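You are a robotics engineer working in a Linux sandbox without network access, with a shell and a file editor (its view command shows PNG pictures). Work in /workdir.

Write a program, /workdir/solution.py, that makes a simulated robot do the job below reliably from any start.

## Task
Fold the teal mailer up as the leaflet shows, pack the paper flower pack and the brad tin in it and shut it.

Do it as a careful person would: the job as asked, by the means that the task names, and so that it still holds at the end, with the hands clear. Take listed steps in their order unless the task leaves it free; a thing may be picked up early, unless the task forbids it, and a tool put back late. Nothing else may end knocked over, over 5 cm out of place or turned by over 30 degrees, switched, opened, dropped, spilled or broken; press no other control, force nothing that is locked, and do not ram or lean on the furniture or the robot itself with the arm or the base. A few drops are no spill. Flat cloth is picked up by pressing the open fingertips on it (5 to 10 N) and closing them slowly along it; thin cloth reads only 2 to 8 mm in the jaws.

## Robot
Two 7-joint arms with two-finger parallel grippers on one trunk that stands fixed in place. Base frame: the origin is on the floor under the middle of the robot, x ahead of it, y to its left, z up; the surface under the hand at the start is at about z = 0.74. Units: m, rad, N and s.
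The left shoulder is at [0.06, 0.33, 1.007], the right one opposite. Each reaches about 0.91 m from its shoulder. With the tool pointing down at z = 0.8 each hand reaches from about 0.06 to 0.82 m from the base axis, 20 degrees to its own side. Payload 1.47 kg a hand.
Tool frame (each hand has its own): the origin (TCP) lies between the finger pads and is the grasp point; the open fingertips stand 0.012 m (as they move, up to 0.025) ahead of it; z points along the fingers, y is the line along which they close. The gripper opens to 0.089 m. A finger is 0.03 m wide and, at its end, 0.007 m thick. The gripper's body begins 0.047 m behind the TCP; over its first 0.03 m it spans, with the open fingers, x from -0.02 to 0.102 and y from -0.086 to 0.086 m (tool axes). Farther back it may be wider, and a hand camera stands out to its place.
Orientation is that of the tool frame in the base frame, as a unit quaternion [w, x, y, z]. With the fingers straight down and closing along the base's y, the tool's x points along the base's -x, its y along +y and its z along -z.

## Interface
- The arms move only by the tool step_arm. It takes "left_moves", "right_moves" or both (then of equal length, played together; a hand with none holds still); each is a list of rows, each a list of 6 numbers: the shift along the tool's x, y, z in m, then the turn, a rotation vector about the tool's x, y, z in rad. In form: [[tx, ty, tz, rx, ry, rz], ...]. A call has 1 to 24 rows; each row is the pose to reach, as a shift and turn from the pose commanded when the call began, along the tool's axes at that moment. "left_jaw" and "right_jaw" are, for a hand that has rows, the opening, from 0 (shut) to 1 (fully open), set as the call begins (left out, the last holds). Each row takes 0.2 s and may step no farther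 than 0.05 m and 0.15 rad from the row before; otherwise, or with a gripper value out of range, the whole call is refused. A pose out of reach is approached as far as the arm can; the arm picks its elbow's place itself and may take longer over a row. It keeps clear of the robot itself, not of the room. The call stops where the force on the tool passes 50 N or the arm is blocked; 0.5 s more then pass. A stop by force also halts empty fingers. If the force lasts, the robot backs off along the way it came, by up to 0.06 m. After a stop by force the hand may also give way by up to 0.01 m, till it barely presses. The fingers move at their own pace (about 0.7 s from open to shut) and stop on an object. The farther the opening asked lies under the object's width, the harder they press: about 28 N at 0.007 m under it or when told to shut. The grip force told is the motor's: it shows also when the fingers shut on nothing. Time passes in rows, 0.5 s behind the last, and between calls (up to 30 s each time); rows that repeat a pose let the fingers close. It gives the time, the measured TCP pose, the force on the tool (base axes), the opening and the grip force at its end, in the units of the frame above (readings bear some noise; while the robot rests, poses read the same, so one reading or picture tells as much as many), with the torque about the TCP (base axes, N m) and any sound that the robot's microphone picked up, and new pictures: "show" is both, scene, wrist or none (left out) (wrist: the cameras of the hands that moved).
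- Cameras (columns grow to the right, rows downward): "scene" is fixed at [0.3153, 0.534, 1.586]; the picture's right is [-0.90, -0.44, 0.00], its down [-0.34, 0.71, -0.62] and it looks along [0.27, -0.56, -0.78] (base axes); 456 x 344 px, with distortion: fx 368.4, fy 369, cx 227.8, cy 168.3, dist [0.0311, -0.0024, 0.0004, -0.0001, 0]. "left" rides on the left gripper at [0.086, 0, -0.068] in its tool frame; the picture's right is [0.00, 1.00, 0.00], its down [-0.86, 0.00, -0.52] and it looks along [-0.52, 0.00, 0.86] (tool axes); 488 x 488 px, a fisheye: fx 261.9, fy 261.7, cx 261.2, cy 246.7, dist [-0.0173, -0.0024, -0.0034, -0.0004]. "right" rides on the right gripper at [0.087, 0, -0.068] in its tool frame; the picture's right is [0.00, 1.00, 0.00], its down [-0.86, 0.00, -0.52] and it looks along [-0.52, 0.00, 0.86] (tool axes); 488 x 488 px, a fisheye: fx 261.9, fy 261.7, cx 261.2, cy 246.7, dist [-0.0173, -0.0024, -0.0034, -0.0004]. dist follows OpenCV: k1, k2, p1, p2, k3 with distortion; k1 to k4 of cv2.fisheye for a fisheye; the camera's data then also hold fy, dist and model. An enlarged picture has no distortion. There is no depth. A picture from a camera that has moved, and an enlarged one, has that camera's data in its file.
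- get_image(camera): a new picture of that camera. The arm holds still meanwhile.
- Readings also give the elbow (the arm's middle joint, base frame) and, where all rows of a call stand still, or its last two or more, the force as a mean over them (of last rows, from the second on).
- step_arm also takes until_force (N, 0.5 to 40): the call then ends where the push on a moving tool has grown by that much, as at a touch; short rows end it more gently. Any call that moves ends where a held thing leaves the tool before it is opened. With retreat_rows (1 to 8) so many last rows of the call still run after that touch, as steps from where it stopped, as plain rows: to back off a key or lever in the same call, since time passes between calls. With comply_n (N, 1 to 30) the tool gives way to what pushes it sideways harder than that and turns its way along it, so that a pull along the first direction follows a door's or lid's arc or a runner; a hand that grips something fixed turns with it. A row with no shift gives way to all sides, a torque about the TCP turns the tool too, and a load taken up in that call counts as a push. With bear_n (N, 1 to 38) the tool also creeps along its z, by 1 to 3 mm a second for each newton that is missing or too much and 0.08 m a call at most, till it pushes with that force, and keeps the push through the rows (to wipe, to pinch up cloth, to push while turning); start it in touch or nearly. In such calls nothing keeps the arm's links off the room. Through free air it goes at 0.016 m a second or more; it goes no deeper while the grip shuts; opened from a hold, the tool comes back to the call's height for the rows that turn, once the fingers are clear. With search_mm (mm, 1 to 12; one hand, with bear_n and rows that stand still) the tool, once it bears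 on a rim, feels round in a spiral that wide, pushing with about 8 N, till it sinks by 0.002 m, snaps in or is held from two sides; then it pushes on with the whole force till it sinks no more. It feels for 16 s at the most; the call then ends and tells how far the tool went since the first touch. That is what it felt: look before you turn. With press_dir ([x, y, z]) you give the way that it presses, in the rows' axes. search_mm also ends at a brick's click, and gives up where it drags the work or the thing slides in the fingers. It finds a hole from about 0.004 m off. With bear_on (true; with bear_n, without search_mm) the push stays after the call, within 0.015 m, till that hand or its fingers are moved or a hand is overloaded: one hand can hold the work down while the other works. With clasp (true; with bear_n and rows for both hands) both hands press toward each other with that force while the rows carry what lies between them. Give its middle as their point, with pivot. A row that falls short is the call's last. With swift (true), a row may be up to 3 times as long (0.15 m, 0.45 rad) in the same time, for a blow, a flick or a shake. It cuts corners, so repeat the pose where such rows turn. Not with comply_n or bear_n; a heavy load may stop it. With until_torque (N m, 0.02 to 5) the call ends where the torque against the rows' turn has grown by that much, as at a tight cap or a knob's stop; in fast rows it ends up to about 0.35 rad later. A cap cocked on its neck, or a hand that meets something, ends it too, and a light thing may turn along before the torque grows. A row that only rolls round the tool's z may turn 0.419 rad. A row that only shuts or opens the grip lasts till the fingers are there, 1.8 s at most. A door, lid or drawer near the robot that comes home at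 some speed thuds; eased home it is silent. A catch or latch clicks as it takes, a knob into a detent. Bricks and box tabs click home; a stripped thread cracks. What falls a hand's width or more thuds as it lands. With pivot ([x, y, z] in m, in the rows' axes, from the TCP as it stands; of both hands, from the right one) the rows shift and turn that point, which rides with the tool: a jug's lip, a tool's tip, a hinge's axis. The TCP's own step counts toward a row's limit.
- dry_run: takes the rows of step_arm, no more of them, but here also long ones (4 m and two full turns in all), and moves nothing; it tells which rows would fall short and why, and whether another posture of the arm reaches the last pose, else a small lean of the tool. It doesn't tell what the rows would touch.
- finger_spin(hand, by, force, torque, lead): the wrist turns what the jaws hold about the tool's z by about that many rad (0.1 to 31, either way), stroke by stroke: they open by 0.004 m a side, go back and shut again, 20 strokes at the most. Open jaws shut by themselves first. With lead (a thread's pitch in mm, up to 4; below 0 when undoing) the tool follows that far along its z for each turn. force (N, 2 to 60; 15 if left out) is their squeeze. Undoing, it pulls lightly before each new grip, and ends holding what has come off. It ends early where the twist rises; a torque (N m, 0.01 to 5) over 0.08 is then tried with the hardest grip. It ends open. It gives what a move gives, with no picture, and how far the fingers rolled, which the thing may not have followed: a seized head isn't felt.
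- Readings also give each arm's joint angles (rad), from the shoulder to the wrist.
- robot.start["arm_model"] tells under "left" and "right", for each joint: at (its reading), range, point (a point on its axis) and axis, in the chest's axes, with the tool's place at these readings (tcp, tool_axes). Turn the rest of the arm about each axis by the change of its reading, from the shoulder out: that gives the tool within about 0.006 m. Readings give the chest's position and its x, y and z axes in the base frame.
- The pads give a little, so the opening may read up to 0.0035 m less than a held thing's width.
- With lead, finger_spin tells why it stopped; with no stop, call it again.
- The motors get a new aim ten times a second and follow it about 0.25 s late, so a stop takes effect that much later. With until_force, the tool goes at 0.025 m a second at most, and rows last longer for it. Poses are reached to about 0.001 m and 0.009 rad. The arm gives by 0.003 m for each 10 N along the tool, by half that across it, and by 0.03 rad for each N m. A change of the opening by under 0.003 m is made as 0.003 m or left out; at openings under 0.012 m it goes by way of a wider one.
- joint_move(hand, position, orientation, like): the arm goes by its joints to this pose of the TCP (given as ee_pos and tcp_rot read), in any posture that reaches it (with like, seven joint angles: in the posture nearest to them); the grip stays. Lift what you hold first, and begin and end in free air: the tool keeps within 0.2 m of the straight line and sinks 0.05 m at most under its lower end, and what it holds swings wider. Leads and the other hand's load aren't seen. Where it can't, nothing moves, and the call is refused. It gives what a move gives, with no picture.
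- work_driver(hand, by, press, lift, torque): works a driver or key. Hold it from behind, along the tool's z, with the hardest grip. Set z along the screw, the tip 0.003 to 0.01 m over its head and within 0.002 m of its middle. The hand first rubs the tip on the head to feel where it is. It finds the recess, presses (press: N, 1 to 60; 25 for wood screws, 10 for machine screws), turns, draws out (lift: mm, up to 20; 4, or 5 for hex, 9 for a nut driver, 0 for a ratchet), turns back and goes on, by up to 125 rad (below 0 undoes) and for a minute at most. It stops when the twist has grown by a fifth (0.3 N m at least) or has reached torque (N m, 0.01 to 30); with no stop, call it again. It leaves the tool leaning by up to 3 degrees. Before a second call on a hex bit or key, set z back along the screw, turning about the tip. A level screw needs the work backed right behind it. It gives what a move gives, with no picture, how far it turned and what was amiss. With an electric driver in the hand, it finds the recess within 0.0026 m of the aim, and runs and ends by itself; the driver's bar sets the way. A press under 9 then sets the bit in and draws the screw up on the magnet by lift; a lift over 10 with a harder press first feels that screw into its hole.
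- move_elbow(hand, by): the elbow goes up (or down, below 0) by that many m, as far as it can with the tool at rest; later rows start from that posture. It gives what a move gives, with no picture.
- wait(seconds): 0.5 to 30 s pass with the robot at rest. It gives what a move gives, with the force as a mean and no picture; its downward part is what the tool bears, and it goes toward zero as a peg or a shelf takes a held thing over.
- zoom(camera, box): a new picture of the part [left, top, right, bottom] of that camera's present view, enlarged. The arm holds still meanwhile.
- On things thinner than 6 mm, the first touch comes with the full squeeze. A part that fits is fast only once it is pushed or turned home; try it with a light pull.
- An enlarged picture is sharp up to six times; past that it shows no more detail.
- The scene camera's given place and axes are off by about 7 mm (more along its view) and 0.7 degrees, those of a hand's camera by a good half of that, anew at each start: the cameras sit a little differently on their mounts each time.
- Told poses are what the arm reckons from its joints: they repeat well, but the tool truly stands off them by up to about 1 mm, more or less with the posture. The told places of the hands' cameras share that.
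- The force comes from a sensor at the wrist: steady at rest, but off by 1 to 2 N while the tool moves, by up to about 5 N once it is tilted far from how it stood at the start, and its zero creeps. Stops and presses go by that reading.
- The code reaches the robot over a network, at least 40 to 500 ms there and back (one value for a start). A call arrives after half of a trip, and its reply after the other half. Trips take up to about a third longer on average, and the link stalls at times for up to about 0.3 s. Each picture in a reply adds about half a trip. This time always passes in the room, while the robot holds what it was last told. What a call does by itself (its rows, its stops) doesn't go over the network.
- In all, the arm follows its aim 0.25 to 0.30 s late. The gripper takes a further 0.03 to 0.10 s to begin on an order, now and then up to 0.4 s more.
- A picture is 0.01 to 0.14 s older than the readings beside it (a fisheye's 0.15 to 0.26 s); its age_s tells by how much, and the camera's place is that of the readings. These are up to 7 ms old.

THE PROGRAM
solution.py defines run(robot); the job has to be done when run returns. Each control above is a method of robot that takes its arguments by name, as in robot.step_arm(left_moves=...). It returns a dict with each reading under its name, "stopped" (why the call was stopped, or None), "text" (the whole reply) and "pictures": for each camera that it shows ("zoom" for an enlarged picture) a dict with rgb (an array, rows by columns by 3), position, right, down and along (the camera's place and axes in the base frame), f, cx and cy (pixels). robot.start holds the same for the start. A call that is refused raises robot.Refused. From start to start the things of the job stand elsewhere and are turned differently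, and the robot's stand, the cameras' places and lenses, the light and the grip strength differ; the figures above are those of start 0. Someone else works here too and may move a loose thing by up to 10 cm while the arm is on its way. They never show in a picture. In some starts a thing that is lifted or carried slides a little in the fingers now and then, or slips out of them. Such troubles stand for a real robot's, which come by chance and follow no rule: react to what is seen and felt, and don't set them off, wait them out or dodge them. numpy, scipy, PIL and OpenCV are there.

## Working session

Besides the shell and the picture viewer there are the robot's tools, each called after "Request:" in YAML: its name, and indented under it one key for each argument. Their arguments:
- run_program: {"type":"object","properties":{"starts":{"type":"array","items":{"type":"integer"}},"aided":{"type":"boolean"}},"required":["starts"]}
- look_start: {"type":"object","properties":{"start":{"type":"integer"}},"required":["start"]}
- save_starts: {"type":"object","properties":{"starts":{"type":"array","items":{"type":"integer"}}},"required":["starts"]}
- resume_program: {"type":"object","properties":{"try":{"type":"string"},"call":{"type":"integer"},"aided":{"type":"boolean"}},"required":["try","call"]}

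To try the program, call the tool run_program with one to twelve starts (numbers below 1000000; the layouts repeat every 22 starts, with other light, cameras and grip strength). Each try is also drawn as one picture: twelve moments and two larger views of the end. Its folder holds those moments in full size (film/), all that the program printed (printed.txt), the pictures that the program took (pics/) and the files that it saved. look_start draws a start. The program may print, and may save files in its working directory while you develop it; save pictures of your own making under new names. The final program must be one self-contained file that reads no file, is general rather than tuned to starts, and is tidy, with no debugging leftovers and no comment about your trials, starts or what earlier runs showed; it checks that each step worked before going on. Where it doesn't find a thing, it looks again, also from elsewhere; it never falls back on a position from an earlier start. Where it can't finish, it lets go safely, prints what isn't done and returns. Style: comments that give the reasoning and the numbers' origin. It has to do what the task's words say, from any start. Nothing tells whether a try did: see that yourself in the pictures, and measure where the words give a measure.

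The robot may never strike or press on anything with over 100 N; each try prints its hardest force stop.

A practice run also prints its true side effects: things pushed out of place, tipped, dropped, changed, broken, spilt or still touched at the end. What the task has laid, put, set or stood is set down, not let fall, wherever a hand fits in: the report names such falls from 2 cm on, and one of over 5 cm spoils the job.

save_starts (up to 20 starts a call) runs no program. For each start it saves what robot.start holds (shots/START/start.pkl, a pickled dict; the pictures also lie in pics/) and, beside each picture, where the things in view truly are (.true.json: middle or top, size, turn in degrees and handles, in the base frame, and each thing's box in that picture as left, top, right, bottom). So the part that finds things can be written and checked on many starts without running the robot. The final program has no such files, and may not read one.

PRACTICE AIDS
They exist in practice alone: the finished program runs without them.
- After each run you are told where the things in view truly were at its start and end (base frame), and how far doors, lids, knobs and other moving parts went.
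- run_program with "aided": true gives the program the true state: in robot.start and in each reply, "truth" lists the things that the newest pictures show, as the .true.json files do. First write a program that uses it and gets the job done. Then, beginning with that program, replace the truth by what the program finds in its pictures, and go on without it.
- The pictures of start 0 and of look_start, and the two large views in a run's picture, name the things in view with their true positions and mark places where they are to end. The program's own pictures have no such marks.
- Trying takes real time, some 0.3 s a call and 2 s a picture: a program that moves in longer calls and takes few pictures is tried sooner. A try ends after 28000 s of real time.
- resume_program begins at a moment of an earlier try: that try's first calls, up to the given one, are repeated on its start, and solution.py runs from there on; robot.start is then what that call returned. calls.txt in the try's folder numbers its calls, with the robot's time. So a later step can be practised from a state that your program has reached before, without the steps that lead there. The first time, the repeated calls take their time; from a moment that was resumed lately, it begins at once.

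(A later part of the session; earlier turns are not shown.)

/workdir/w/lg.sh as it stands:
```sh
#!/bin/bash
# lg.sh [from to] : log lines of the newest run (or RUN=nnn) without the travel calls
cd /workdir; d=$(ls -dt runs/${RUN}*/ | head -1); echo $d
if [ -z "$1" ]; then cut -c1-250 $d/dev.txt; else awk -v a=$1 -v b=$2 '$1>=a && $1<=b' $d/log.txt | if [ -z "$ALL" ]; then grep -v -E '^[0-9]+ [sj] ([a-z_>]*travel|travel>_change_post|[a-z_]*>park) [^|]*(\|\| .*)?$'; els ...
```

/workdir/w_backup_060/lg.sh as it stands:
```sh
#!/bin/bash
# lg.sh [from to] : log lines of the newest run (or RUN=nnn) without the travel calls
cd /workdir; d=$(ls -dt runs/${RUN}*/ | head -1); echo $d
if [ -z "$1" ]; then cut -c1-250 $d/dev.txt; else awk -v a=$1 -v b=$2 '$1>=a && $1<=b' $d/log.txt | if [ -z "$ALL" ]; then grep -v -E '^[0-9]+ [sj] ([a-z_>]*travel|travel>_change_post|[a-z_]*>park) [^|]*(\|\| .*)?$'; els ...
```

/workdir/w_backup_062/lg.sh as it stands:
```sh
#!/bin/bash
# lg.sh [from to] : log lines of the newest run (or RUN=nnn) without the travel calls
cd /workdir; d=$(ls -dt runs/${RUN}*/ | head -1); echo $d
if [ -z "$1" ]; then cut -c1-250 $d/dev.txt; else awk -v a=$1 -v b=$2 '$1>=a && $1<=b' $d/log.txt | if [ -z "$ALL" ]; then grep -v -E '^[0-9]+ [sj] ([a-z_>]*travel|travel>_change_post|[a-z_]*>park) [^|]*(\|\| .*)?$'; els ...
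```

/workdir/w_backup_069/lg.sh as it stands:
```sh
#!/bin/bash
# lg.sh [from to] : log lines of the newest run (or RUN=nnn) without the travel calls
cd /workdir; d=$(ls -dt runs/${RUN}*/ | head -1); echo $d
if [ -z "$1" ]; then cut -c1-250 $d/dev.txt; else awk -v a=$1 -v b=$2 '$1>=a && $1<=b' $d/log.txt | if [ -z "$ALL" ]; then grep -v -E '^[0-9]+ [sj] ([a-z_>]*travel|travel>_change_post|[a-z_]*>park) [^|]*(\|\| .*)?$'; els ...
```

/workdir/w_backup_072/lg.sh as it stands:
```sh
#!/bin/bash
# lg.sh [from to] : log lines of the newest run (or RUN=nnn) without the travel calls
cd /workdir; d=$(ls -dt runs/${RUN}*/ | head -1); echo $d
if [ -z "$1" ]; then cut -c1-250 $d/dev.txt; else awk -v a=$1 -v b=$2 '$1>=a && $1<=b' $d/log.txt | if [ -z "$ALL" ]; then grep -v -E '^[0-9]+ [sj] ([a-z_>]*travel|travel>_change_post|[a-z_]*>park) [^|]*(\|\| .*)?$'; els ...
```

Request:
run_program:
  starts: [202,707,303,1111,2001,2002,2003,2004]
  aided: true

```text
start 202: the program ran to its end; ended at 1071 s after 503 calls; force stops 0; side effects: none; picture: runs/073_start202/film.png
truly, at the start (base frame, m): teal mailer middle [0.553, -0.062, 0.741], turned -104.0 degrees; paper flower pack middle [0.612, 0.23, 0.749], turned 126.0 degrees; teal mailer inside top [0.557, -0.063, 0.743], turned -104.0 degrees; brad tin middle [0.639, -0.376, 0.749], turned -65.0 degrees; teal mailer left front ear middle [0.499, 0.063, 0.741], turned to -0.0 degrees (shut 90.0, open 0.0); teal mailer left wall top middle [0.59, 0.086, 0.741], turned to 0.0 degrees (shut 90.0, open 0.0); teal mailer left outer wall middle [0.582, 0.054, 0.741], turned to -0.0 degrees (shut 90.0, open 0.0); teal mailer left inner wall middle [0.599, 0.119, 0.741], turned to 0.0 degrees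 (shut 90.0, open 0.0); teal mailer front wall middle [0.472, -0.041, 0.741], turned to 0.0 degrees (shut 90.0, open 0.0); teal mailer left back ear middle [0.66, 0.023, 0.741], turned to 0.0 degrees (shut 90.0, open 0.0); teal mailer right front ear middle [0.446, -0.147, 0.741], turned to -0.0 degrees (shut 90.0, open 0.0); teal mailer back wall middle [0.635, -0.082, 0.741], turned to -0.0 degrees (shut 90.0, open 0.0); teal mailer right inner wall middle [0.508, -0.242, 0.741], turned to 0.0 degrees (shut 90.0, open 0.0); teal mailer right wall top middle [0.516, -0.21, 0.741], turned to 0.0 degrees (shut 90.0, open 0.0); teal mailer right outer wall middle [0.524, -0.177, 0.741], turned to -0.0 degrees (shut 90.0, open 0.0); teal mailer left lid wing middle [0.739, -0.006, 0.741], turned to 0.0 degrees (shut 90.0, open 0.0)
truly, at the end (base frame, m): teal mailer right wall top middle [0.506, -0.086, 0.803], turned to 89.4 degrees (shut 90.0, open 0.0); teal mailer left wall top middle [0.503, 0.085, 0.803], turned to 86.1 degrees (shut 90.0, open 0.0); teal mailer right outer wall middle [0.507, -0.089, 0.772], turned to 89.5 degrees (shut 90.0, open 0.0); teal mailer left outer wall middle [0.503, 0.088, 0.772], turned to 89.6 degrees (shut 90.0, open 0.0); teal mailer right lid wing middle [0.507, -0.078, 0.78], turned to 88.9 degrees (shut 90.0, open 0.0); teal mailer left lid wing middle [0.503, 0.077, 0.78], turned to 88.9 degrees (shut 90.0, open 0.0); teal mailer right inner wall middle [0.506, -0.082, 0.773], turned to 90.0 degrees (shut 90.0, open 0.0); teal mailer left inner wall middle [0.503, 0.081, 0.773], turned to 93.3 degrees (shut 90.0, open 0.0); teal mailer lid middle [0.505, 0.0, 0.802], turned to 89.4 degrees (shut 90.0, open 0.0); teal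 mailer back wall middle [0.558, 0.001, 0.772], turned to 91.3 degrees (shut 90.0, open 0.0); teal mailer front wall middle [0.451, -0.002, 0.772], turned to 89.1 degrees (shut 90.0, open 0.0)
truly, parts that move: teal mailer left front ear turns from 90 (shut) to 0 (open) degrees: -0 at the start, -0 to 172 on the way, 89.5 at the end; teal mailer left wall top turns from 90 (shut) to 0 (open) degrees: 0 at the start, 0 to 98.3 on the way, 86.1 at the end; teal mailer left outer wall turns from 90 (shut) to 0 (open) degrees: -0 at the start, -1.5 to 90.4 on the way, 89.6 at the end; teal mailer left inner wall turns from 90 (shut) to 0 (open) degrees: 0 at the start, 0 to 109.5 on the way, 93.3 at the end; teal mailer front wall turns from 90 (shut) to 0 (open) degrees: 0 at the start, -0.1 to 95.5 on the way, 89.1 at the end; teal mailer left back ear turns from 90 (shut) to 0 (open) degrees: 0 at the start, -0.2 to 172 on the way, 89.5 at the end; teal mailer right front ear turns from 90 (shut) to 0 (open) degrees: -0 at the start, -0 to 172 on the way, 89.5 at the end; teal mailer back wall turns from 90 (shut) to 0 (open) degrees: -0 at the start, -1.2 to 136.8 on the way, 91.3 at the end
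[503] ALL DONE 503

start 707: the program ran to its end; ended at 623 s after 341 calls; force stops 0; side effects: none; picture: runs/073_start707/film.png
truly, at the start (base frame, m): teal mailer middle [0.556, -0.163, 0.741], turned -101.0 degrees; paper flower pack middle [0.634, 0.274, 0.749], turned -11.0 degrees; teal mailer inside top [0.56, -0.164, 0.743], turned -101.0 degrees; brad tin middle [0.655, -0.373, 0.749], turned 40.0 degrees; teal mailer right front ear middle [0.454, -0.254, 0.741], turned to -0.0 degrees (shut 90.0, open 0.0); teal mailer front wall middle [0.474, -0.148, 0.741], turned to 0.0 degrees (shut 90.0, open 0.0); teal mailer right outer wall middle [0.533, -0.28, 0.741], turned to -0.0 degrees (shut 90.0, open 0.0); teal mailer left front ear middle [0.495, -0.041, 0.741], turned to -0.0 degrees (shut 90.0, open 0.0); teal mailer right wall top middle [0.527, -0.314, 0.741], turned to 0.0 degrees (shut 90.0, open 0.0); teal mailer right inner wall middle [0.521, -0.346, 0.741], turned to 0.0 degrees (shut 90.0, open 0.0); teal mailer left inner wall middle [0.591, 0.019, 0.741], turned to 0.0 degrees (shut 90.0, open 0.0); teal mailer left wall top middle [0.585, -0.013, 0.741], turned to 0.0 degrees (shut 90.0, open 0.0); teal mailer left outer wall middle [0.578, -0.046, 0.741], turned to -0.0 degrees (shut 90.0, open 0.0); teal mailer right back ear middle [0.617, -0.285, 0.741], turned to 0.0 degrees (shut 90.0, open 0.0); teal mailer back wall middle [0.639, -0.179, 0.741], turned to -0.0 degrees (shut 90.0, open 0.0)
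truly, at the end (base frame, m): teal mailer middle [0.557, 0.25, 0.742], turned -36.0 degrees; teal mailer inside top [0.56, 0.253, 0.743], turned -36.0 degrees; brad tin middle [0.71, -0.367, 0.749], turned 41.0 degrees; teal mailer left lid wing middle [0.54, 0.394, 0.842], turned to 0.0 degrees (shut 90.0, open 0.0); teal mailer left front ear middle [0.456, 0.263, 0.778], turned to 78.5 degrees (shut 90.0, open 0.0); teal mailer tuck flap middle [0.641, 0.364, 0.912], turned to -0.0 degrees (shut 90.0, open 0.0); teal mailer left back ear middle [0.517, 0.338, 0.778], turned to 89.6 degrees (shut 90.0, open 0.0); teal mailer lid middle [0.62, 0.335, 0.842], turned to 1.7 degrees (shut 90.0, open 0.0); teal mailer front wall middle [0.516, 0.194, 0.767], turned to 57.5 degrees (shut 90.0, open 0.0); teal mailer left outer wall middle [0.462, 0.32, 0.742], turned to 0.2 degrees (shut 90.0, open 0.0); teal mailer left wall top middle [0.434, 0.34, 0.742], turned to 0.1 degrees (shut 90.0, open 0.0); teal mailer left inner wall middle [0.408, 0.36, 0.742], turned to 0.0 degrees (shut 90.0, open 0.0); teal mailer back wall middle [0.598, 0.305, 0.769], turned to 61.5 degrees (shut 90.0, open 0.0); teal mailer right front ear middle [0.597, 0.16, 0.779], turned to 89.4 degrees (shut 90.0, open 0.0); teal mailer right lid wing middle [0.7, 0.276, 0.842], turned to 0.5 degrees (shut 90.0, open 0.0); teal mailer right back ear middle [0.654, 0.237, 0.778], turned to 87.7 degrees (shut 90.0, open 0.0)
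truly, parts that move: teal mailer right front ear turns from 90 (shut) to 0 (open) degrees: -0 at the start, -0 to 172 on the way, 89.4 at the end; teal mailer front wall turns from 90 (shut) to 0 (open) degrees: 0 at the start, -0.1 to 95.4 on the way, 57.5 at the end; teal mailer right outer wall turns from 90 (shut) to 0 (open) degrees: -0 at the start, -0 to 0.6 on the way, 0.1 at the end; teal mailer left front ear turns from 90 (shut) to 0 (open) degrees: -0 at the start, -0 to 172 on the way, 78.5 at the end; teal mailer right wall top turns from 90 (shut) to 0 (open) degrees: 0 at the start, 0 to 0.4 on the way, 0.3 at the end; teal mailer right inner wall turns from 90 (shut) to 0 (open) degrees: 0 at the start, 0 to 0 on the way, -0 at the end; teal mailer left inner wall turns from 90 (shut) to 0 (open) degrees: 0 at the start, 0 to 0 on the way, 0 at the end; teal mailer left wall top turns from 90 (shut) to 0 (open) degrees: 0 at the start, 0 to 0.1 on the way, 0.1 at the end
[294] right side wall locked: the back wall stands -5 degrees off
[318] right side wall locked: left hand out of reach, approached as far as the arm can: row 5 (row 5: joint 7 at its end (1 is at the shoulder); short by 0.006 m and 0.087 rad)
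[322] letting go: left hand out of reach, approached as far as the arm can: row 1 (row 1: joint 7 at its end (1 is at the shoulder); short by 0.014 m and 0.0 rad)
[341] Stopped, because the mailer can't be made out any more.  Not done: right side wall locked, left side wall locked, paper flower pack packed, brad tin packed, flap creased, flap tucked in, lid shut.

start 303: the program ran to its end; ended at 1231 s after 627 calls; force stops 0; side effects: none; picture: runs/073_start303/film.png
truly, at the start (base frame, m): teal mailer middle [0.565, -0.209, 0.741], turned -72.0 degrees; paper flower pack middle [0.541, 0.163, 0.749], turned 57.0 degrees; teal mailer inside top [0.568, -0.208, 0.743], turned -72.0 degrees; brad tin middle [0.546, -0.395, 0.749], turned -18.0 degrees; teal mailer left inner wall middle [0.508, -0.032, 0.741], turned to 0.0 degrees (shut 90.0, open 0.0); teal mailer left wall top middle [0.518, -0.063, 0.741], turned to 0.0 degrees (shut 90.0, open 0.0); teal mailer left outer wall middle [0.528, -0.096, 0.741], turned to -0.0 degrees (shut 90.0, open 0.0); teal mailer left front ear middle [0.453, -0.131, 0.741], turned to -0.0 degrees (shut 90.0, open 0.0); teal mailer left back ear middle [0.61, -0.08, 0.741], turned to 0.0 degrees (shut 90.0, open 0.0); teal mailer right front ear middle [0.519, -0.337, 0.741], turned to -0.0 degrees (shut 90.0, open 0.0); teal mailer front wall middle [0.485, -0.234, 0.741], turned to 0.0 degrees (shut 90.0, open 0.0); teal mailer left lid wing middle [0.693, -0.063, 0.741], turned to 0.0 degrees (shut 90.0, open 0.0); teal mailer right outer wall middle [0.601, -0.322, 0.741], turned to -0.0 degrees (shut 90.0, open 0.0); teal mailer right wall top middle [0.611, -0.354, 0.741], turned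 to 0.0 degrees (shut 90.0, open 0.0); teal mailer back wall middle [0.645, -0.183, 0.741], turned to -0.0 degrees (shut 90.0, open 0.0); teal mailer right inner wall middle [0.621, -0.386, 0.741], turned to 0.0 degrees (shut 90.0, open 0.0)
truly, at the end (base frame, m): teal mailer right wall top middle [0.491, -0.085, 0.803], turned to 87.9 degrees (shut 90.0, open 0.0); teal mailer left wall top middle [0.489, 0.085, 0.802], turned to 92.5 degrees (shut 90.0, open 0.0); teal mailer right outer wall middle [0.492, -0.088, 0.772], turned to 89.5 degrees (shut 90.0, open 0.0); teal mailer left outer wall middle [0.489, 0.089, 0.772], turned to 89.6 degrees (shut 90.0, open 0.0); teal mailer right lid wing middle [0.492, -0.077, 0.779], turned to 88.9 degrees (shut 90.0, open 0.0); teal mailer left lid wing middle [0.489, 0.078, 0.779], turned to 88.9 degrees (shut 90.0, open 0.0); teal mailer right inner wall middle [0.491, -0.081, 0.773], turned to 91.4 degrees (shut 90.0, open 0.0); teal mailer left inner wall middle [0.489, 0.082, 0.772], turned to 86.8 degrees (shut 90.0, open 0.0); teal mailer lid middle [0.49, 0.0, 0.801], turned to 89.9 degrees (shut 90.0, open 0.0); teal mailer back wall middle [0.543, 0.001, 0.772], turned to 91.2 degrees (shut 90.0, open 0.0); teal mailer front wall middle [0.436, -0.001, 0.772], turned to 89.1 degrees (shut 90.0, open 0.0)
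truly, parts that move: teal mailer left inner wall turns from 90 (shut) to 0 (open) degrees: 0 at the start, 0 to 109.7 on the way, 86.8 at the end; teal mailer left wall top turns from 90 (shut) to 0 (open) degrees: 0 at the start, 0 to 99 on the way, 92.5 at the end; teal mailer left outer wall turns from 90 (shut) to 0 (open) degrees: -0 at the start, -1.2 to 90.4 on the way, 89.6 at the end; teal mailer left front ear turns from 90 (shut) to 0 (open) degrees: -0 at the start, -0 to 172 on the way, 89.5 at the end; teal mailer left back ear turns from 90 (shut) to 0 (open) degrees: 0 at the start, -0.4 to 172 on the way, 89.5 at the end; teal mailer right front ear turns from 90 (shut) to 0 (open) degrees: -0 at the start, -0 to 172 on the way, 89.5 at the end; teal mailer front wall turns from 90 (shut) to 0 (open) degrees: 0 at the start, -0.6 to 90.7 on the way, 89.1 at the end; teal mailer left lid wing turns from 90 (shut) to 0 (open) degrees: 0 at the start, -0.2 to 92.4 on the way, 88.9 at the end
[417] paper flower pack packed: stopped in row 4 (left hand): the held thing left the tool; the commanded pose is now the measured one
[627] ALL DONE 627

start 1111: the program ran to its end; ended at 982 s after 564 calls; force stops 1, the hardest at 50 N; side effects: none; picture: runs/073_start1111/film.png
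truly, at the start (base frame, m): teal mailer middle [0.491, -0.131, 0.741], turned -90.0 degrees; paper flower pack middle [0.538, 0.154, 0.749], turned 13.0 degrees; teal mailer inside top [0.495, -0.131, 0.743], turned -90.0 degrees; brad tin middle [0.531, -0.4, 0.749], turned -105.0 degrees; teal mailer right inner wall middle [0.489, -0.317, 0.741], turned to 0.0 degrees (shut 90.0, open 0.0); teal mailer right wall top middle [0.49, -0.284, 0.741], turned to 0.0 degrees (shut 90.0, open 0.0); teal mailer right outer wall middle [0.49, -0.25, 0.741], turned to -0.0 degrees (shut 90.0, open 0.0); teal mailer right back ear middle [0.573, -0.24, 0.741], turned to 0.0 degrees (shut 90.0, open 0.0); teal mailer left wall top middle [0.492, 0.022, 0.741], turned to 0.0 degrees (shut 90.0, open 0.0); teal mailer left inner wall middle [0.493, 0.055, 0.741], turned to 0.0 degrees (shut 90.0, open 0.0); teal mailer left outer wall middle [0.492, -0.012, 0.741], turned to -0.0 degrees (shut 90.0, open 0.0); teal mailer left back ear middle [0.575, -0.023, 0.741], turned to 0.0 degrees (shut 90.0, open 0.0); teal mailer right front ear middle [0.407, -0.239, 0.741], turned to -0.0 degrees (shut 90.0, open 0.0); teal mailer right lid wing middle [0.657, -0.232, 0.741], turned to 0.0 degrees (shut 90.0, open 0.0); teal mailer left front ear middle [0.409, -0.022, 0.741], turned to -0.0 degrees (shut 90.0, open 0.0); teal mailer left lid wing middle [0.659, -0.033, 0.741], turned to 0.0 degrees (shut 90.0, open 0.0)
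truly, at the end (base frame, m): teal mailer left wall top middle [0.49, 0.089, 0.802], turned to 92.7 degrees (shut 90.0, open 0.0); teal mailer right wall top middle [0.494, -0.082, 0.803], turned to 89.7 degrees (shut 90.0, open 0.0); teal mailer left outer wall middle [0.49, 0.092, 0.772], turned to 89.6 degrees (shut 90.0, open 0.0); teal mailer left lid wing middle [0.491, 0.081, 0.78], turned to 88.9 degrees (shut 90.0, open 0.0); teal mailer right outer wall middle [0.494, -0.085, 0.772], turned to 89.5 degrees (shut 90.0, open 0.0); teal mailer left inner wall middle [0.49, 0.085, 0.772], turned to 86.6 degrees (shut 90.0, open 0.0); teal mailer right lid wing middle [0.494, -0.074, 0.78], turned to 88.9 degrees (shut 90.0, open 0.0); teal mailer right inner wall middle [0.494, -0.078, 0.773], turned to 89.6 degrees (shut 90.0, open 0.0); teal mailer lid middle [0.492, 0.003, 0.802], turned to 89.3 degrees (shut 90.0, open 0.0); teal mailer back wall middle [0.545, 0.004, 0.772], turned to 91.3 degrees (shut 90.0, open 0.0); teal mailer tuck flap middle [0.441, 0.002, 0.775], turned to 90.3 degrees (shut 90.0, open 0.0); teal mailer front wall middle [0.438, 0.002, 0.772], turned to 89.1 degrees (shut 90.0, open 0.0); mailer leaflet middle [0.91, -0.068, 0.873], turned -96.0 degrees
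truly, parts that move: teal mailer right inner wall turns from 90 (shut) to 0 (open) degrees: 0 at the start, 0 to 109.8 on the way, 89.6 at the end; teal mailer right wall top turns from 90 (shut) to 0 (open) degrees: 0 at the start, 0 to 99.1 on the way, 89.7 at the end; teal mailer right outer wall turns from 90 (shut) to 0 (open) degrees: -0 at the start, -0 to 90.4 on the way, 89.5 at the end; teal mailer right back ear turns from 90 (shut) to 0 (open) degrees: 0 at the start, -0.1 to 172 on the way, 89.5 at the end; teal mailer left wall top turns from 90 (shut) to 0 (open) degrees: 0 at the start, 0 to 99.4 on the way, 92.7 at the end; teal mailer left inner wall turns from 90 (shut) to 0 (open) degrees: 0 at the start, 0 to 110.2 on the way, 86.6 at the end; teal mailer left outer wall turns from 90 (shut) to 0 (open) degrees: -0 at the start, -1.2 to 90.4 on the way, 89.6 at the end; teal mailer left back ear turns from 90 (shut) to 0 (open) degrees: 0 at the start, -0.2 to 172 on the way, 89.5 at the end
[119] front wall up: stopped in row 3 (right hand): the force on the tool passed its limit at 50 N (the readings are from after the stop); the commanded pose is now the measured one
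[564] ALL DONE 564

start 2001: the program ran to its end; ended at 911 s after 517 calls; force stops 0; side effects: none; picture: runs/073_start2001/film.png
truly, at the start (base frame, m): teal mailer middle [0.531, -0.203, 0.741], turned -129.0 degrees; paper flower pack middle [0.49, 0.183, 0.749], turned 43.0 degrees; teal mailer inside top [0.534, -0.206, 0.743], turned -129.0 degrees; brad tin middle [0.563, -0.444, 0.749], turned 137.0 degrees; teal mailer right back ear middle [0.527, -0.34, 0.741], turned to 0.0 degrees (shut 90.0, open 0.0); teal mailer right lid wing middle [0.598, -0.385, 0.741], turned to 0.0 degrees (shut 90.0, open 0.0); teal mailer right inner wall middle [0.414, -0.348, 0.741], turned to 0.0 degrees (shut 90.0, open 0.0); teal mailer right wall top middle [0.435, -0.322, 0.741], turned to 0.0 degrees (shut 90.0, open 0.0); teal mailer right outer wall middle [0.456, -0.296, 0.741], turned to -0.0 degrees (shut 90.0, open 0.0); teal mailer back wall middle [0.596, -0.256, 0.741], turned to -0.0 degrees (shut 90.0, open 0.0); teal mailer lid middle [0.66, -0.308, 0.741], turned to -0.0 degrees (shut 90.0, open 0.0); teal mailer left front ear middle [0.534, -0.067, 0.741], turned to -0.0 degrees (shut 90.0, open 0.0); teal mailer right front ear middle [0.398, -0.236, 0.741], turned to -0.0 degrees (shut 90.0, open 0.0); teal mailer tuck flap middle [0.721, -0.357, 0.741], turned to -0.0 degrees (shut 90.0, open 0.0); teal mailer front wall middle [0.465, -0.151, 0.741], turned to 0.0 degrees (shut 90.0, open 0.0); teal mailer left outer wall middle [0.605, -0.111, 0.741], turned to -0.0 degrees (shut 90.0, open 0.0)
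truly, at the end (base frame, m): teal mailer left wall top middle [0.491, 0.088, 0.803], turned to 88.8 degrees (shut 90.0, open 0.0); teal mailer right wall top middle [0.493, -0.082, 0.803], turned to 87.5 degrees (shut 90.0, open 0.0); teal mailer left outer wall middle [0.491, 0.091, 0.772], turned to 89.5 degrees (shut 90.0, open 0.0); teal mailer left lid wing middle [0.491, 0.08, 0.78], turned to 88.9 degrees (shut 90.0, open 0.0); teal mailer right outer wall middle [0.493, -0.086, 0.772], turned to 89.5 degrees (shut 90.0, open 0.0); teal mailer left inner wall middle [0.491, 0.084, 0.773], turned to 90.6 degrees (shut 90.0, open 0.0); teal mailer right lid wing middle [0.493, -0.075, 0.78], turned to 88.9 degrees (shut 90.0, open 0.0); teal mailer right inner wall middle [0.493, -0.079, 0.773], turned to 91.8 degrees (shut 90.0, open 0.0); teal mailer lid middle [0.492, 0.003, 0.802], turned to 89.2 degrees (shut 90.0, open 0.0); teal mailer back wall middle [0.545, 0.004, 0.772], turned to 91.3 degrees (shut 90.0, open 0.0); teal mailer front wall middle [0.438, 0.002, 0.772], turned to 89.1 degrees (shut 90.0, open 0.0)
truly, parts that move: teal mailer right back ear turns from 90 (shut) to 0 (open) degrees: 0 at the start, 0 to 172 on the way, 89.5 at the end; teal mailer right lid wing turns from 90 (shut) to 0 (open) degrees: 0 at the start, 0 to 91.4 on the way, 88.9 at the end; teal mailer right inner wall turns from 90 (shut) to 0 (open) degrees: 0 at the start, 0 to 109.6 on the way, 91.8 at the end; teal mailer right wall top turns from 90 (shut) to 0 (open) degrees: 0 at the start, 0 to 98.7 on the way, 87.5 at the end; teal mailer right outer wall turns from 90 (shut) to 0 (open) degrees: -0 at the start, -0 to 90.4 on the way, 89.5 at the end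; teal mailer back wall turns from 90 (shut) to 0 (open) degrees: -0 at the start, -0 to 136.8 on the way, 91.3 at the end; teal mailer lid turns from 90 (shut) to 0 (open) degrees: -0 at the start, -0 to 89.2 on the way, 89.2 at the end; teal mailer left front ear turns from 90 (shut) to 0 (open) degrees: -0 at the start, -0 to 172 on the way, 89.5 at the end
[517] ALL DONE 517

start 2002: the program ran to its end; ended at 951 s after 520 calls; force stops 0; side effects: none; picture: runs/073_start2002/film.png
truly, at the start (base frame, m): teal mailer middle [0.506, -0.006, 0.741], turned -128.0 degrees; paper flower pack middle [0.597, 0.325, 0.749], turned 5.0 degrees; teal mailer inside top [0.509, -0.009, 0.743], turned -128.0 degrees; brad tin middle [0.549, -0.319, 0.749], turned -174.0 degrees; teal mailer left front ear middle [0.507, 0.13, 0.741], turned to -0.0 degrees (shut 90.0, open 0.0); teal mailer right wall top middle [0.412, -0.127, 0.741], turned to 0.0 degrees (shut 90.0, open 0.0); teal mailer right inner wall middle [0.391, -0.153, 0.741], turned to 0.0 degrees (shut 90.0, open 0.0); teal mailer right outer wall middle [0.433, -0.1, 0.741], turned to -0.0 degrees (shut 90.0, open 0.0); teal mailer right back ear middle [0.504, -0.143, 0.741], turned to 0.0 degrees (shut 90.0, open 0.0); teal mailer left wall top middle [0.6, 0.114, 0.741], turned to 0.0 degrees (shut 90.0, open 0.0); teal mailer left inner wall middle [0.62, 0.141, 0.741], turned to 0.0 degrees (shut 90.0, open 0.0); teal mailer left outer wall middle [0.579, 0.088, 0.741], turned to -0.0 degrees (shut 90.0, open 0.0); teal mailer right front ear middle [0.374, -0.041, 0.741], turned to -0.0 degrees (shut 90.0, open 0.0); teal mailer front wall middle [0.44, 0.045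, 0.741], turned to 0.0 degrees (shut 90.0, open 0.0); teal mailer right lid wing middle [0.576, -0.187, 0.741], turned to 0.0 degrees (shut 90.0, open 0.0); teal mailer back wall middle [0.572, -0.058, 0.741], turned to -0.0 degrees (shut 90.0, open 0.0)
truly, at the end (base frame, m): teal mailer right wall top middle [0.495, -0.088, 0.803], turned to 89.0 degrees (shut 90.0, open 0.0); teal mailer left wall top middle [0.495, 0.083, 0.803], turned to 90.0 degrees (shut 90.0, open 0.0); teal mailer right outer wall middle [0.495, -0.091, 0.772], turned to 89.5 degrees (shut 90.0, open 0.0); teal mailer right lid wing middle [0.495, -0.08, 0.779], turned to 88.9 degrees (shut 90.0, open 0.0); teal mailer left outer wall middle [0.495, 0.086, 0.772], turned to 89.5 degrees (shut 90.0, open 0.0); teal mailer right inner wall middle [0.495, -0.084, 0.773], turned to 90.4 degrees (shut 90.0, open 0.0); teal mailer left lid wing middle [0.496, 0.075, 0.779], turned to 88.9 degrees (shut 90.0, open 0.0); teal mailer left inner wall middle [0.495, 0.079, 0.773], turned to 89.3 degrees (shut 90.0, open 0.0); teal mailer lid middle [0.495, -0.002, 0.802], turned to 89.8 degrees (shut 90.0, open 0.0); teal mailer back wall middle [0.548, -0.002, 0.772], turned to 91.2 degrees (shut 90.0, open 0.0); teal mailer front wall middle [0.441, -0.002, 0.772], turned to 89.1 degrees (shut 90.0, open 0.0)
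truly, parts that move: teal mailer left front ear turns from 90 (shut) to 0 (open) degrees: -0 at the start, -0.1 to 172 on the way, 89.5 at the end; teal mailer right wall top turns from 90 (shut) to 0 (open) degrees: 0 at the start, 0 to 99 on the way, 89 at the end; teal mailer right inner wall turns from 90 (shut) to 0 (open) degrees: 0 at the start, 0 to 99 on the way, 90.4 at the end; teal mailer right outer wall turns from 90 (shut) to 0 (open) degrees: -0 at the start, -0 to 90.4 on the way, 89.5 at the end; teal mailer right back ear turns from 90 (shut) to 0 (open) degrees: 0 at the start, 0 to 172 on the way, 89.5 at the end; teal mailer left wall top turns from 90 (shut) to 0 (open) degrees: 0 at the start, 0 to 99.2 on the way, 90 at the end; teal mailer left inner wall turns from 90 (shut) to 0 (open) degrees: 0 at the start, 0 to 99 on the way, 89.3 at the end; teal mailer left outer wall turns from 90 (shut) to 0 (open) degrees: -0 at the start, -1.2 to 90.4 on the way, 89.5 at the end
[520] ALL DONE 520

start 2003: the program ran to its end; ended at 959 s after 499 calls; force stops 0; side effects: none; picture: runs/073_start2003/film.png
truly, at the start (base frame, m): teal mailer middle [0.594, -0.072, 0.741], turned -82.0 degrees; paper flower pack middle [0.668, 0.239, 0.749], turned -163.0 degrees; teal mailer inside top [0.598, -0.072, 0.743], turned -82.0 degrees; brad tin middle [0.671, -0.35, 0.749], turned 155.0 degrees; teal mailer left inner wall middle [0.567, 0.112, 0.741], turned to 0.0 degrees (shut 90.0, open 0.0); teal mailer left front ear middle [0.497, 0.023, 0.741], turned to -0.0 degrees (shut 90.0, open 0.0); teal mailer left wall top middle [0.572, 0.079, 0.741], turned to 0.0 degrees (shut 90.0, open 0.0); teal mailer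 left outer wall middle [0.577, 0.045, 0.741], turned to -0.0 degrees (shut 90.0, open 0.0); teal mailer right front ear middle [0.528, -0.192, 0.741], turned to -0.0 degrees (shut 90.0, open 0.0); teal mailer front wall middle [0.511, -0.085, 0.741], turned to 0.0 degrees (shut 90.0, open 0.0); teal mailer left back ear middle [0.66, 0.047, 0.741], turned to 0.0 degrees (shut 90.0, open 0.0); teal mailer right outer wall middle [0.612, -0.19, 0.741], turned to -0.0 degrees (shut 90.0, open 0.0); teal mailer right wall top middle [0.616, -0.224, 0.741], turned to 0.0 degrees (shut 90.0, open 0.0); teal mailer right inner wall middle [0.621, -0.257, 0.741], turned to 0.0 degrees (shut 90.0, open 0.0); teal mailer right back ear middle [0.692, -0.168, 0.741], turned to 0.0 degrees (shut 90.0, open 0.0); teal mailer left lid wing middle [0.745, 0.05, 0.741], turned to 0.0 degrees (shut 90.0, open 0.0)
truly, at the end (base frame, m): teal mailer left wall top middle [0.503, 0.088, 0.803], turned to 89.3 degrees (shut 90.0, open 0.0); teal mailer right wall top middle [0.507, -0.082, 0.803], turned to 87.1 degrees (shut 90.0, open 0.0); teal mailer left outer wall middle [0.503, 0.092, 0.772], turned to 89.5 degrees (shut 90.0, open 0.0); teal mailer left lid wing middle [0.504, 0.081, 0.779], turned to 88.9 degrees (shut 90.0, open 0.0); teal mailer right outer wall middle [0.507, -0.085, 0.772], turned to 89.6 degrees (shut 90.0, open 0.0); teal mailer left inner wall middle [0.503, 0.085, 0.773], turned to 90.1 degrees (shut 90.0, open 0.0); teal mailer right lid wing middle [0.507, -0.074, 0.779], turned to 88.9 degrees (shut 90.0, open 0.0); teal mailer right inner wall middle [0.507, -0.078, 0.773], turned to 92.3 degrees (shut 90.0, open 0.0); teal mailer lid middle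 [0.505, 0.003, 0.802], turned to 89.5 degrees (shut 90.0, open 0.0); teal mailer back wall middle [0.558, 0.004, 0.772], turned to 91.3 degrees (shut 90.0, open 0.0); teal mailer front wall middle [0.451, 0.002, 0.772], turned to 89.1 degrees (shut 90.0, open 0.0)
truly, parts that move: teal mailer left inner wall turns from 90 (shut) to 0 (open) degrees: 0 at the start, 0 to 99.2 on the way, 90.1 at the end; teal mailer left front ear turns from 90 (shut) to 0 (open) degrees: -0 at the start, -0 to 172 on the way, 89.5 at the end; teal mailer left wall top turns from 90 (shut) to 0 (open) degrees: 0 at the start, 0 to 99 on the way, 89.3 at the end; teal mailer left outer wall turns from 90 (shut) to 0 (open) degrees: -0 at the start, -1.4 to 90.4 on the way, 89.5 at the end; teal mailer right front ear turns from 90 (shut) to 0 (open) degrees: -0 at the start, -0 to 172 on the way, 89.5 at the end; teal mailer front wall turns from 90 (shut) to 0 (open) degrees: 0 at the start, -0.1 to 94.3 on the way, 89.1 at the end; teal mailer left back ear turns from 90 (shut) to 0 (open) degrees: 0 at the start, -0.2 to 168.8 on the way, 89.5 at the end; teal mailer right outer wall turns from 90 (shut) to 0 (open) degrees: -0 at the start, -0 to 90.4 on the way, 89.6 at the end
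[499] ALL DONE 499

start 2004: the program ran to its end; ended at 969 s after 531 calls; force stops 0; side effects: none; picture: runs/073_start2004/film.png
truly, at the start (base frame, m): teal mailer middle [0.536, -0.095, 0.741], turned -91.0 degrees; paper flower pack middle [0.587, 0.312, 0.749], turned -121.0 degrees; teal mailer inside top [0.54, -0.095, 0.743], turned -91.0 degrees; brad tin middle [0.602, -0.366, 0.749], turned 33.0 degrees; teal mailer left inner wall middle [0.54, 0.091, 0.741], turned to 0.0 degrees (shut 90.0, open 0.0); teal mailer left front ear middle [0.456, 0.015, 0.741], turned to -0.0 degrees (shut 90.0, open 0.0); teal mailer left wall top middle [0.539, 0.057, 0.741], turned to 0.0 degrees (shut 90.0, open 0.0); teal mailer left outer wall middle [0.538, 0.024, 0.741], turned to -0.0 degrees (shut 90.0, open 0.0); teal mailer left back ear middle [0.621, 0.011, 0.741], turned to 0.0 degrees (shut 90.0, open 0.0); teal mailer front wall middle [0.452, -0.093, 0.741], turned to 0.0 degrees (shut 90.0, open 0.0); teal mailer back wall middle [0.62, -0.097, 0.741], turned to -0.0 degrees (shut 90.0, open 0.0); teal mailer left lid wing middle [0.705, 0.0, 0.741], turned to 0.0 degrees (shut 90.0, open 0.0); teal mailer right front ear middle [0.451, -0.202, 0.741], turned to -0.0 degrees (shut 90.0, open 0.0); teal mailer lid middle [0.702, -0.099, 0.741], turned to -0.0 degrees (shut 90.0, open 0.0); teal mailer right outer wall middle [0.533, -0.214, 0.741], turned to -0.0 degrees (shut 90.0, open 0.0); teal mailer right back ear middle [0.616, -0.206, 0.741], turned to 0.0 degrees (shut 90.0, open 0.0)
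truly, at the end (base frame, m): teal mailer right wall top middle [0.496, -0.086, 0.803], turned to 88.3 degrees (shut 90.0, open 0.0); teal mailer left wall top middle [0.493, 0.084, 0.802], turned to 91.2 degrees (shut 90.0, open 0.0); teal mailer right outer wall middle [0.496, -0.089, 0.772], turned to 89.5 degrees (shut 90.0, open 0.0); teal mailer left outer wall middle [0.493, 0.088, 0.772], turned to 89.5 degrees (shut 90.0, open 0.0); teal mailer right lid wing middle [0.497, -0.078, 0.779], turned to 89.0 degrees (shut 90.0, open 0.0); teal mailer left lid wing middle [0.493, 0.077, 0.779], turned to 89.0 degrees (shut 90.0, open 0.0); teal mailer right inner wall middle [0.496, -0.082, 0.773], turned to 91.1 degrees (shut 90.0, open 0.0); teal mailer left inner wall middle [0.493, 0.081, 0.772], turned to 88.1 degrees (shut 90.0, open 0.0); teal mailer lid middle [0.495, -0.001, 0.801], turned to 90.4 degrees (shut 90.0, open 0.0); teal mailer back wall middle [0.547, 0.0, 0.772], turned to 91.3 degrees (shut 90.0, open 0.0); teal mailer front wall middle [0.44, -0.002, 0.772], turned to 89.1 degrees (shut 90.0, open 0.0)
truly, parts that move: teal mailer left inner wall turns from 90 (shut) to 0 (open) degrees: 0 at the start, 0 to 99.1 on the way, 88.1 at the end; teal mailer left front ear turns from 90 (shut) to 0 (open) degrees: -0 at the start, -0 to 172 on the way, 89.5 at the end; teal mailer left wall top turns from 90 (shut) to 0 (open) degrees: 0 at the start, 0 to 99.1 on the way, 91.2 at the end; teal mailer left outer wall turns from 90 (shut) to 0 (open) degrees: -0 at the start, -1 to 90.4 on the way, 89.5 at the end; teal mailer left back ear turns from 90 (shut) to 0 (open) degrees: 0 at the start, -0.5 to 172 on the way, 89.5 at the end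; teal mailer front wall turns from 90 (shut) to 0 (open) degrees: 0 at the start, 0 to 90.8 on the way, 89.1 at the end; teal mailer back wall turns from 90 (shut) to 0 (open) degrees: -0 at the start, -0.1 to 136.6 on the way, 91.3 at the end; teal mailer left lid wing turns from 90 (shut) to 0 (open) degrees: 0 at the start, -0.2 to 91.8 on the way, 89 at the end
[531] ALL DONE 531
```

```bash
cd /workdir; RUN=073_start707 w/lg.sh | tail -22; RUN=073_start707 W=260 w/lg.sh 268 341
```

```text
[22]   paper flower pack [638.6 271.3 -12. ] [ 4.6 -2.7 -1. ]
[24]   paper flower pack [636.6 270.9 -12. ] [ 2.6 -3.1 -1. ]
[39] look x=556(-0.7) y=-163(-0.7) yaw=-11(+0.0)
[64] look x=516(-0.6) y=-10(+0.6) yaw=-5(+0.1)
[70] look x=516(-0.6) y=-10(+0.5) yaw=-5(+0.0)
[94] look x=505(-1.4) y=1(-0.2) yaw=-2(+0.2)
[132] look x=453(-1.3) y=6(-0.1) yaw=0(+0.3) FW=59(+0.0?)
[132] == back wall up
[167] look x=509(-0.8) y=1(-0.3) yaw=0(+0.2) pitch=0(+0.0?) FW=59(+0.0?) BW=58(+0.0?)
[167] == left ears in
[208] look x=507(-0.5) y=0(+0.3) yaw=0(+0.1) pitch=0(+0.0?) FW=60(+0.0?) BW=55(+0.0?) LFE=90(-0.8) LBE=91(-0.8)
[208] == right ears in
[249] look x=510(-0.5) y=-1(+0.7) yaw=0(+0.2) pitch=1(+0.0?) FW=60(+0.0?) BW=57(+0.0?) RFE=90(-0.0) RBE=89(-0.7)
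[249] == right side wall locked
[268] wall x=512(+0.8) y=1(+1.7) yaw=1(-0.4) FW=90(-0.9) BW=58(-0.1) RFE=90(-3.0) RBE=89(-1.6)
[294] wall x=511(-1.7) y=4(+0.2) yaw=0(-0.1) FW=90(+0.9) BW=83(-0.8)
right side wall locked: the back wall stands -5 degrees off
[305] look x=511(-1.5) y=4(+0.2) yaw=-0(+0.2) pitch=1(+0.0?) FW=60(+0.0?) BW=66(+0.0?) ROW=0(-2.3) RWT=0(+5.5) RIW=-0(-2.2)
right side wall locked: left hand out of reach, approached as far as the arm can: row 5 (row 5: joint 7 at its end (1 is at the shoulder); short by 0.006 m and 0.087 rad)
letting go: left hand out of reach, approached as far as the arm can: row 1 (row 1: joint 7 at its end (1 is at the shoulder); short by 0.014 m and 0.0 rad)
[340] look x=557(-106.4) y=250(-96.9) yaw=54(-1.1) pitch=98(+0.0?) FW=58(+31.1) BW=62(+22.9) ROW=111(+0.0?) RWT=6(+0.0?) RIW=-2(+0.0?)
Stopped, because the mailer can't be made out any more.  Not done: right side wall locked, left side wall locked, paper flower pack packed, brad tin packed, flap creased, flap tucked in, lid shut.
runs/073_start707/
273 s fold_side>square_walls R[38.1 -88.7 74.6] F[0.3 1.7 0.3] g0.0 e1.1 || M(512,1,1,t0) RFE=90 FW=90 LFE=90 RBE=89 BW=58 lid=2 LBE=91
274 s fold_side>square_walls R[9.1 -87. 49.8] F[0.8 -0.8 3.6] g0.0 e2.2 || M(513,1,1,t0) RFE=91 FW=89 LFE=90 RBE=91 BW=86 lid=2 LBE=91
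275 s fold_side>square_walls R[10.4 -85.3 49.5] F[1.4 -0.9 12.1] g0.0 e9.0 || M(512,1,1,t0) RFE=95 FW=90 LFE=89 RBE=92 BW=83 lid=2 LBE=91
276 s unpinch>set_jaws L[-52.1 42.6 36.9] F[-0.4 -0.3 1.4] g24.0 e1.5 R[10.6 -85.3 49.4] F[1.1 -1. 12.2] g0.0 e9.0 || M(512,1,1,t0) RFE=95 FW=91 LFE=89 RBE=92 BW=83 lid=2 LBE=91
277 s square_walls>unpinch L[-52.6 70.2 111.4] F[-0.7 -0.5 0.5] g24.0 e1.0 R[10.6 -85.3 49.3] F[1.9 -0.5 11.1] g0.0 e8.9 || M(512,1,1,t0) RFE=95 FW=91 LFE=89 RBE=93 BW=83 lid=2 LBE=91
286 s square_walls>pinch L[-0. 84.9 13.6] F[0.2 -0.2 1.] g40.0 e0.4 R[10.6 -85.3 49.3] F[1. -0.9 12.2] g0.0 e8.9 || M(512,1,1,t0) RFE=95 FW=91 LFE=89 RBE=93 LBE=91
287 s pinch>set_jaws L[0.5 84.5 13.9] F[0. -2.8 0.9] g3.2 e0.6 R[10.4 -85.4 49.4] F[0.7 -1.4 12.3] g0.0 e8.9 || M(512,3,1,t0) RFE=92 FW=90 LFE=90 RBE=89 LBE=90
288 s fold_side>square_walls R[-13.2 -165.8 116.9] F[0.2 -0.9 0.] g0.0 e0.4 || M(511,4,0,t0) RFE=89 FW=90 LFE=90 BW=83 lid=2 LBE=89
295 s unpinch>set_jaws R[1.7 -203.2 190.] F[-0.6 -1. -2.4] g88.8 e0.6 || M(511,4,0,t0) RFE=89 FW=90 LFE=90 RBE=88 BW=83 lid=2 LBE=90
296 s let_go>unpinch R[1.5 -264.8 223.1] F[-0.2 -1.2 -2.3] g88.8 e0.7 || M(511,4,0,t0) RFE=89 FW=90 LFE=90 RBE=88 BW=83 lid=2 LBE=90
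297 s unpinch>set_jaws L[0.2 85.1 13.9] F[0.2 0. 0.6] g24.0 e0.3 || M(511,4,0,t0) RFE=89 FW=61 LFE=90 RBE=88 BW=66 lid=2 LBE=90
298 s let_go>unpinch L[-12.7 85.5 82.2] F[-0.1 -0.1 0.5] g24.0 e1.0 || M(511,4,0,t0) RFE=89 FW=61 LFE=90 RBE=88 BW=66 lid=2 LBE=90
316 s grip_front_w>pinch L[-70.3 44.4 33.1] F[-0.5 -0.7 1.6] g35.6 e0.7 || M(511,4,0,t0) RFE=89 FW=61 LFE=90 RBE=88 BW=66 lid=2 LBE=90
317 s pinch>set_jaws L[-70.5 44.6 33.1] F[-0.6 -0.7 1.4] g2.7 e0.5 || M(511,4,0,t0) RFE=89 FW=60 LFE=90 RBE=88 BW=66 lid=2 LBE=90
318 s square_walls>grip_front_w L[-64.5 44.7 35.7] F[-0.8 0. 5.2] g3.2 e18.4 | left hand out of reach, approached as far as the arm can: row 5 (row 5: joint 7 at its end (1 is at the shoulder); short by 0.006 m and 0.087 rad) || M(511,4,0,t0) RFE=89 FW=72 LFE=
319 s unpinch>set_jaws L[-64.6 44.5 35.8] F[-0.2 -1.9 4.6] g3.2 e0.2 R[0.6 -204.6 190.1] F[0. -1.3 -2.5] g88.8 e0.5 || M(511,4,0,t0) RFE=89 FW=72 LFE=90 RBE=88 BW=63 lid=2 LBE=90
320 s let_go>unpinch L[-64.7 44.7 35.7] F[-0.9 -0.4 5.1] g2.7 e0.2 R[0.9 -266.8 223.3] F[-0.1 -0.9 -2.] g88.8 e1.0 || M(511,4,0,t0) RFE=89 FW=72 LFE=90 RBE=88 BW=62 lid=2 LBE=90
321 s unpinch>set_jaws L[-64.5 44.7 34.7] F[-0.7 -0.4 1.2] g24.0 e1.0 || M(511,4,0,t0) RFE=89 FW=61 LFE=90 RBE=88 BW=62 lid=2 LBE=90
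322 s let_go>unpinch L[-65.6 44.7 37.5] F[-0.5 -0.8 1.4] g24.0 e68.1 | left hand out of reach, approached as far as the arm can: row 1 (row 1: joint 7 at its end (1 is at the shoulder); short by 0.014 m and 0.0 rad) || M(511,4,0,t0) RFE=89 FW=61 LFE=90 RBE=88 
323 s travel>park L[-65.3 45.4 38.5] F[-0.9 -0.6 1.4] g24.0 e319.0 R[1.1 -266.5 223.5] F[0.1 -0.7 -2.4] g88.8 e97.1 | left hand out of reach, approached as far as the arm can: row 1 (row 1: joint 7 at its end (1 is at the shoulder); short by 0.035 m and 0.0 ra
```

```bash
cd /workdir; for d in runs/073_*; do echo $d; grep -E ' wall ' $d/dev.txt | grep -E '\] wall' | cut -c1-170; done; RUN=073_start1111 ALL=1 W=260 w/lg.sh 104 125
```

```text
runs/073_start1111
[304] wall x=494(+1.5) y=0(+1.1) yaw=0(-0.8) FW=90(-1.0) BW=58(+0.9) RFE=89(-3.7) RBE=90(-1.4)
[330] wall x=496(-0.8) y=2(+1.4) yaw=0(+0.2) FW=90(+0.7) BW=88(+0.2)
[344] wall x=496(-0.3) y=1(+1.0) yaw=0(+0.2) FW=90(-0.6) BW=88(+0.3) ROW=44(+0.6)
runs/073_start2001
[257] wall x=496(+0.3) y=1(+1.5) yaw=0(-0.5) FW=89(-1.2) BW=57(+0.8) RFE=89(-2.7) RBE=90(-0.7)
[283] wall x=497(-2.1) y=3(+0.8) yaw=0(+0.2) FW=90(+0.1) BW=87(+0.2)
[297] wall x=497(-1.3) y=3(+1.2) yaw=0(+0.3) FW=90(+0.4) BW=87(-0.2) ROW=44(-0.0)
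runs/073_start2002
[257] wall x=495(+0.7) y=0(+0.0) yaw=0(-0.9) FW=90(-0.6) BW=59(+1.1) RFE=88(-2.1) RBE=92(+0.6)
[283] wall x=497(-2.0) y=0(+0.2) yaw=0(+0.2) FW=90(+1.0) BW=88(+0.3)
[297] wall x=497(-1.0) y=0(+0.6) yaw=0(+0.4) FW=90(+1.5) BW=88(-0.1) ROW=44(+0.0)
runs/073_start2003
[238] wall x=509(+0.0) y=-1(+2.8) yaw=0(-0.6) FW=90(-0.8) BW=58(+0.4) RFE=90(-3.3) RBE=91(-1.3)
[264] wall x=509(-1.8) y=2(+1.8) yaw=0(+0.2) FW=90(+1.2) BW=88(+0.0)
[278] wall x=508(-0.2) y=2(+1.9) yaw=-0(+0.3) FW=90(+0.3) BW=88(-0.0) ROW=44(+0.1)
runs/073_start2004
[268] wall x=495(+1.7) y=0(+1.0) yaw=0(-0.7) FW=89(-1.4) BW=60(+0.2) RFE=90(-3.3) RBE=91(-0.7)
[294] wall x=496(-0.2) y=2(-0.4) yaw=0(+0.0) FW=90(+0.1) BW=88(-0.4)
[308] wall x=496(+0.2) y=1(+1.6) yaw=0(-0.0) FW=90(+0.2) BW=88(-0.3) ROW=44(+0.2)
runs/073_start202
[242] wall x=507(+0.7) y=-1(+1.0) yaw=0(-0.8) FW=90(-1.9) BW=60(+1.3) RFE=91(-2.8) RBE=92(+1.3)
[268] wall x=509(-2.3) y=0(+1.3) yaw=0(+0.4) FW=90(+0.6) BW=87(+0.0)
[282] wall x=509(-1.7) y=0(+1.4) yaw=-0(+0.6) FW=90(+2.1) BW=87(-0.1) ROW=44(-0.1)
runs/073_start303
[288] wall x=497(-0.4) y=1(-0.2) yaw=0(-0.3) FW=89(-0.7) BW=60(+0.4) RFE=90(-1.8) RBE=90(+0.6)
[314] wall x=497(-2.6) y=1(+0.4) yaw=0(+0.3) FW=90(+1.2) BW=87(-0.2)
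[328] wall x=496(-1.9) y=1(+0.6) yaw=0(+0.3) FW=90(+3.6) BW=87(-0.7) ROW=44(+0.0)
runs/073_start707
[268] wall x=512(+0.8) y=1(+1.7) yaw=1(-0.4) FW=90(-0.9) BW=58(-0.1) RFE=90(-3.0) RBE=89(-1.6)
[294] wall x=511(-1.7) y=4(+0.2) yaw=0(-0.1) FW=90(+0.9) BW=83(-0.8)
runs/073_start1111/
104 s bring_to_edg>go L[-73.2 144.6 29.2] F[-0.2 -0.4 -0.1] g0.0 e0.9 R[72.7 -144.3 30.] F[0.1 -0.2 0.2] g0.0 e0.6 || M(403,0,-2,t0)
105 s travel>park L[33. 280.4 264.1] F[0.4 0.4 0.1] g0.0 e1.2 R[31. -280.8 264.4] F[-0.1 -0.3 -0.1] g0.0 e1.9 || M(403,0,-2,t0)
106 j travel>_change_post L[6.7 265.3 241.5] F[0.2 0.1 0.1] g0.0 e0.5 q[-0.01, -0.27, -0.11, 2.24, 0.41, 1.41, -1.01] || M(403,0,-2,t0)
107 j travel>_change_post L[32.8 258.2 274.2] F[-0.1 -0.3 -0.4] g0.0 e0.5 q[-0.22, -0.19, -0.15, 2.27, 0.85, 1.54, -2.18] || M(403,0,-2,t0)
108 j travel>_change_post R[6.4 -264.3 241.5] F[0.4 -0.3 0.9] g0.0 e0.6 q[-0.05, -0.28, -0.06, 2.25, 0.42, 1.41, -1.02] || M(403,0,-2,t0)
109 j travel>_change_post R[32.5 -258.1 273.9] F[0.2 -1. 1.4] g0.0 e0.6 q[-0.23, -0.19, -0.15, 2.27, 0.85, 1.54, -2.18] || M(403,0,-2,t0)
110 s views_from>travel L[112.2 199.9 189.8] F[-0.4 -0.3 -0.2] g88.9 e0.4 R[112.8 -199.9 189.8] F[0.5 -0.8 1.8] g88.9 e0.4 || M(403,0,-2,t0)
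113 s travel>park R[35.8 -256.8 278.1] F[0.4 -0.3 1.3] g88.9 e0.3 || M(403,0,-2,t0)
114 j travel>_change_post R[4.4 -261.2 238.5] F[0.4 -0.2 0.6] g88.9 e0.4 q[-0.03, -0.25, -0.11, 2.24, 0.45, 1.44, -1.02] || M(403,0,-2,t0)
115 j travel>_change_post R[35.9 -278.3 264.7] F[0. -0.1 0.] g88.9 e0.2 q[0.16, -0.36, -0.02, 2.22, -0.01, 1.28, 0.2] || M(403,0,-2,t0)
116 s pin>travel R[14.7 -44.6 42.7] F[0.1 0. 0.6] g0.0 e0.6 || M(403,0,-2,t0)
117 s raise_front_>pin R[14.7 -44.6 14.3] F[0.1 -0.1 0.3] g0.0 e0.7 || M(403,0,-2,t0)
118 s pin>touch R[15.1 -44.4 2.9] F[0. -0.5 1.3] g0.0 e6.2 | stopped in row 9 (right hand): the force on the tool changed by as much as was asked; the commanded pose now lies on the row's line, as far along as the tool got || M(403,0,-2,t0)
119 s raise_front_>pin R[16.9 -43.8 3.1] F[-0.2 -0.9 2.8] g0.0 e1.9 | stopped in row 3 (right hand): the force on the tool passed its limit at 50 N (the readings are from after the stop); the commanded pose is now the measured one || M(404,1,-1,t0)
120 s unpinch>set_jaws L[104.7 202.8 190.] F[-0.4 -0.3 -0.3] g88.9 e0.3 || M(404,1,-1,t0)
121 s let_go>unpinch L[102.9 264.1 222.6] F[-0.2 -0.1 -0.6] g88.9 e0.8 || M(404,1,-1,t0)
122 s unpinch>set_jaws R[17.3 -43.7 3.2] F[0.4 -0.2 3.7] g24.6 e0.5 || M(404,-2,-1,t0)
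123 s let_go>unpinch R[16.4 -61.3 70.3] F[-0.1 -0.2 0.3] g24.2 e0.8 || M(404,-2,-1,t0)
124 s travel>park L[22.7 258.7 277.9] F[0.3 -0.9 0.] g88.9 e0.8 R[35.8 -272.2 264.5] F[0.1 -0.2 -0.2] g24.2 e1.6 || M(404,-2,-1,t0)
125 j travel>_change_post L[22.9 259.1 274.5] F[0.1 0. 0.] g88.9 e0.6 q[-0.24, -0.19, -0.14, 2.27, 0.85, 1.55, -2.18] || M(404,-2,-1,t0)
```

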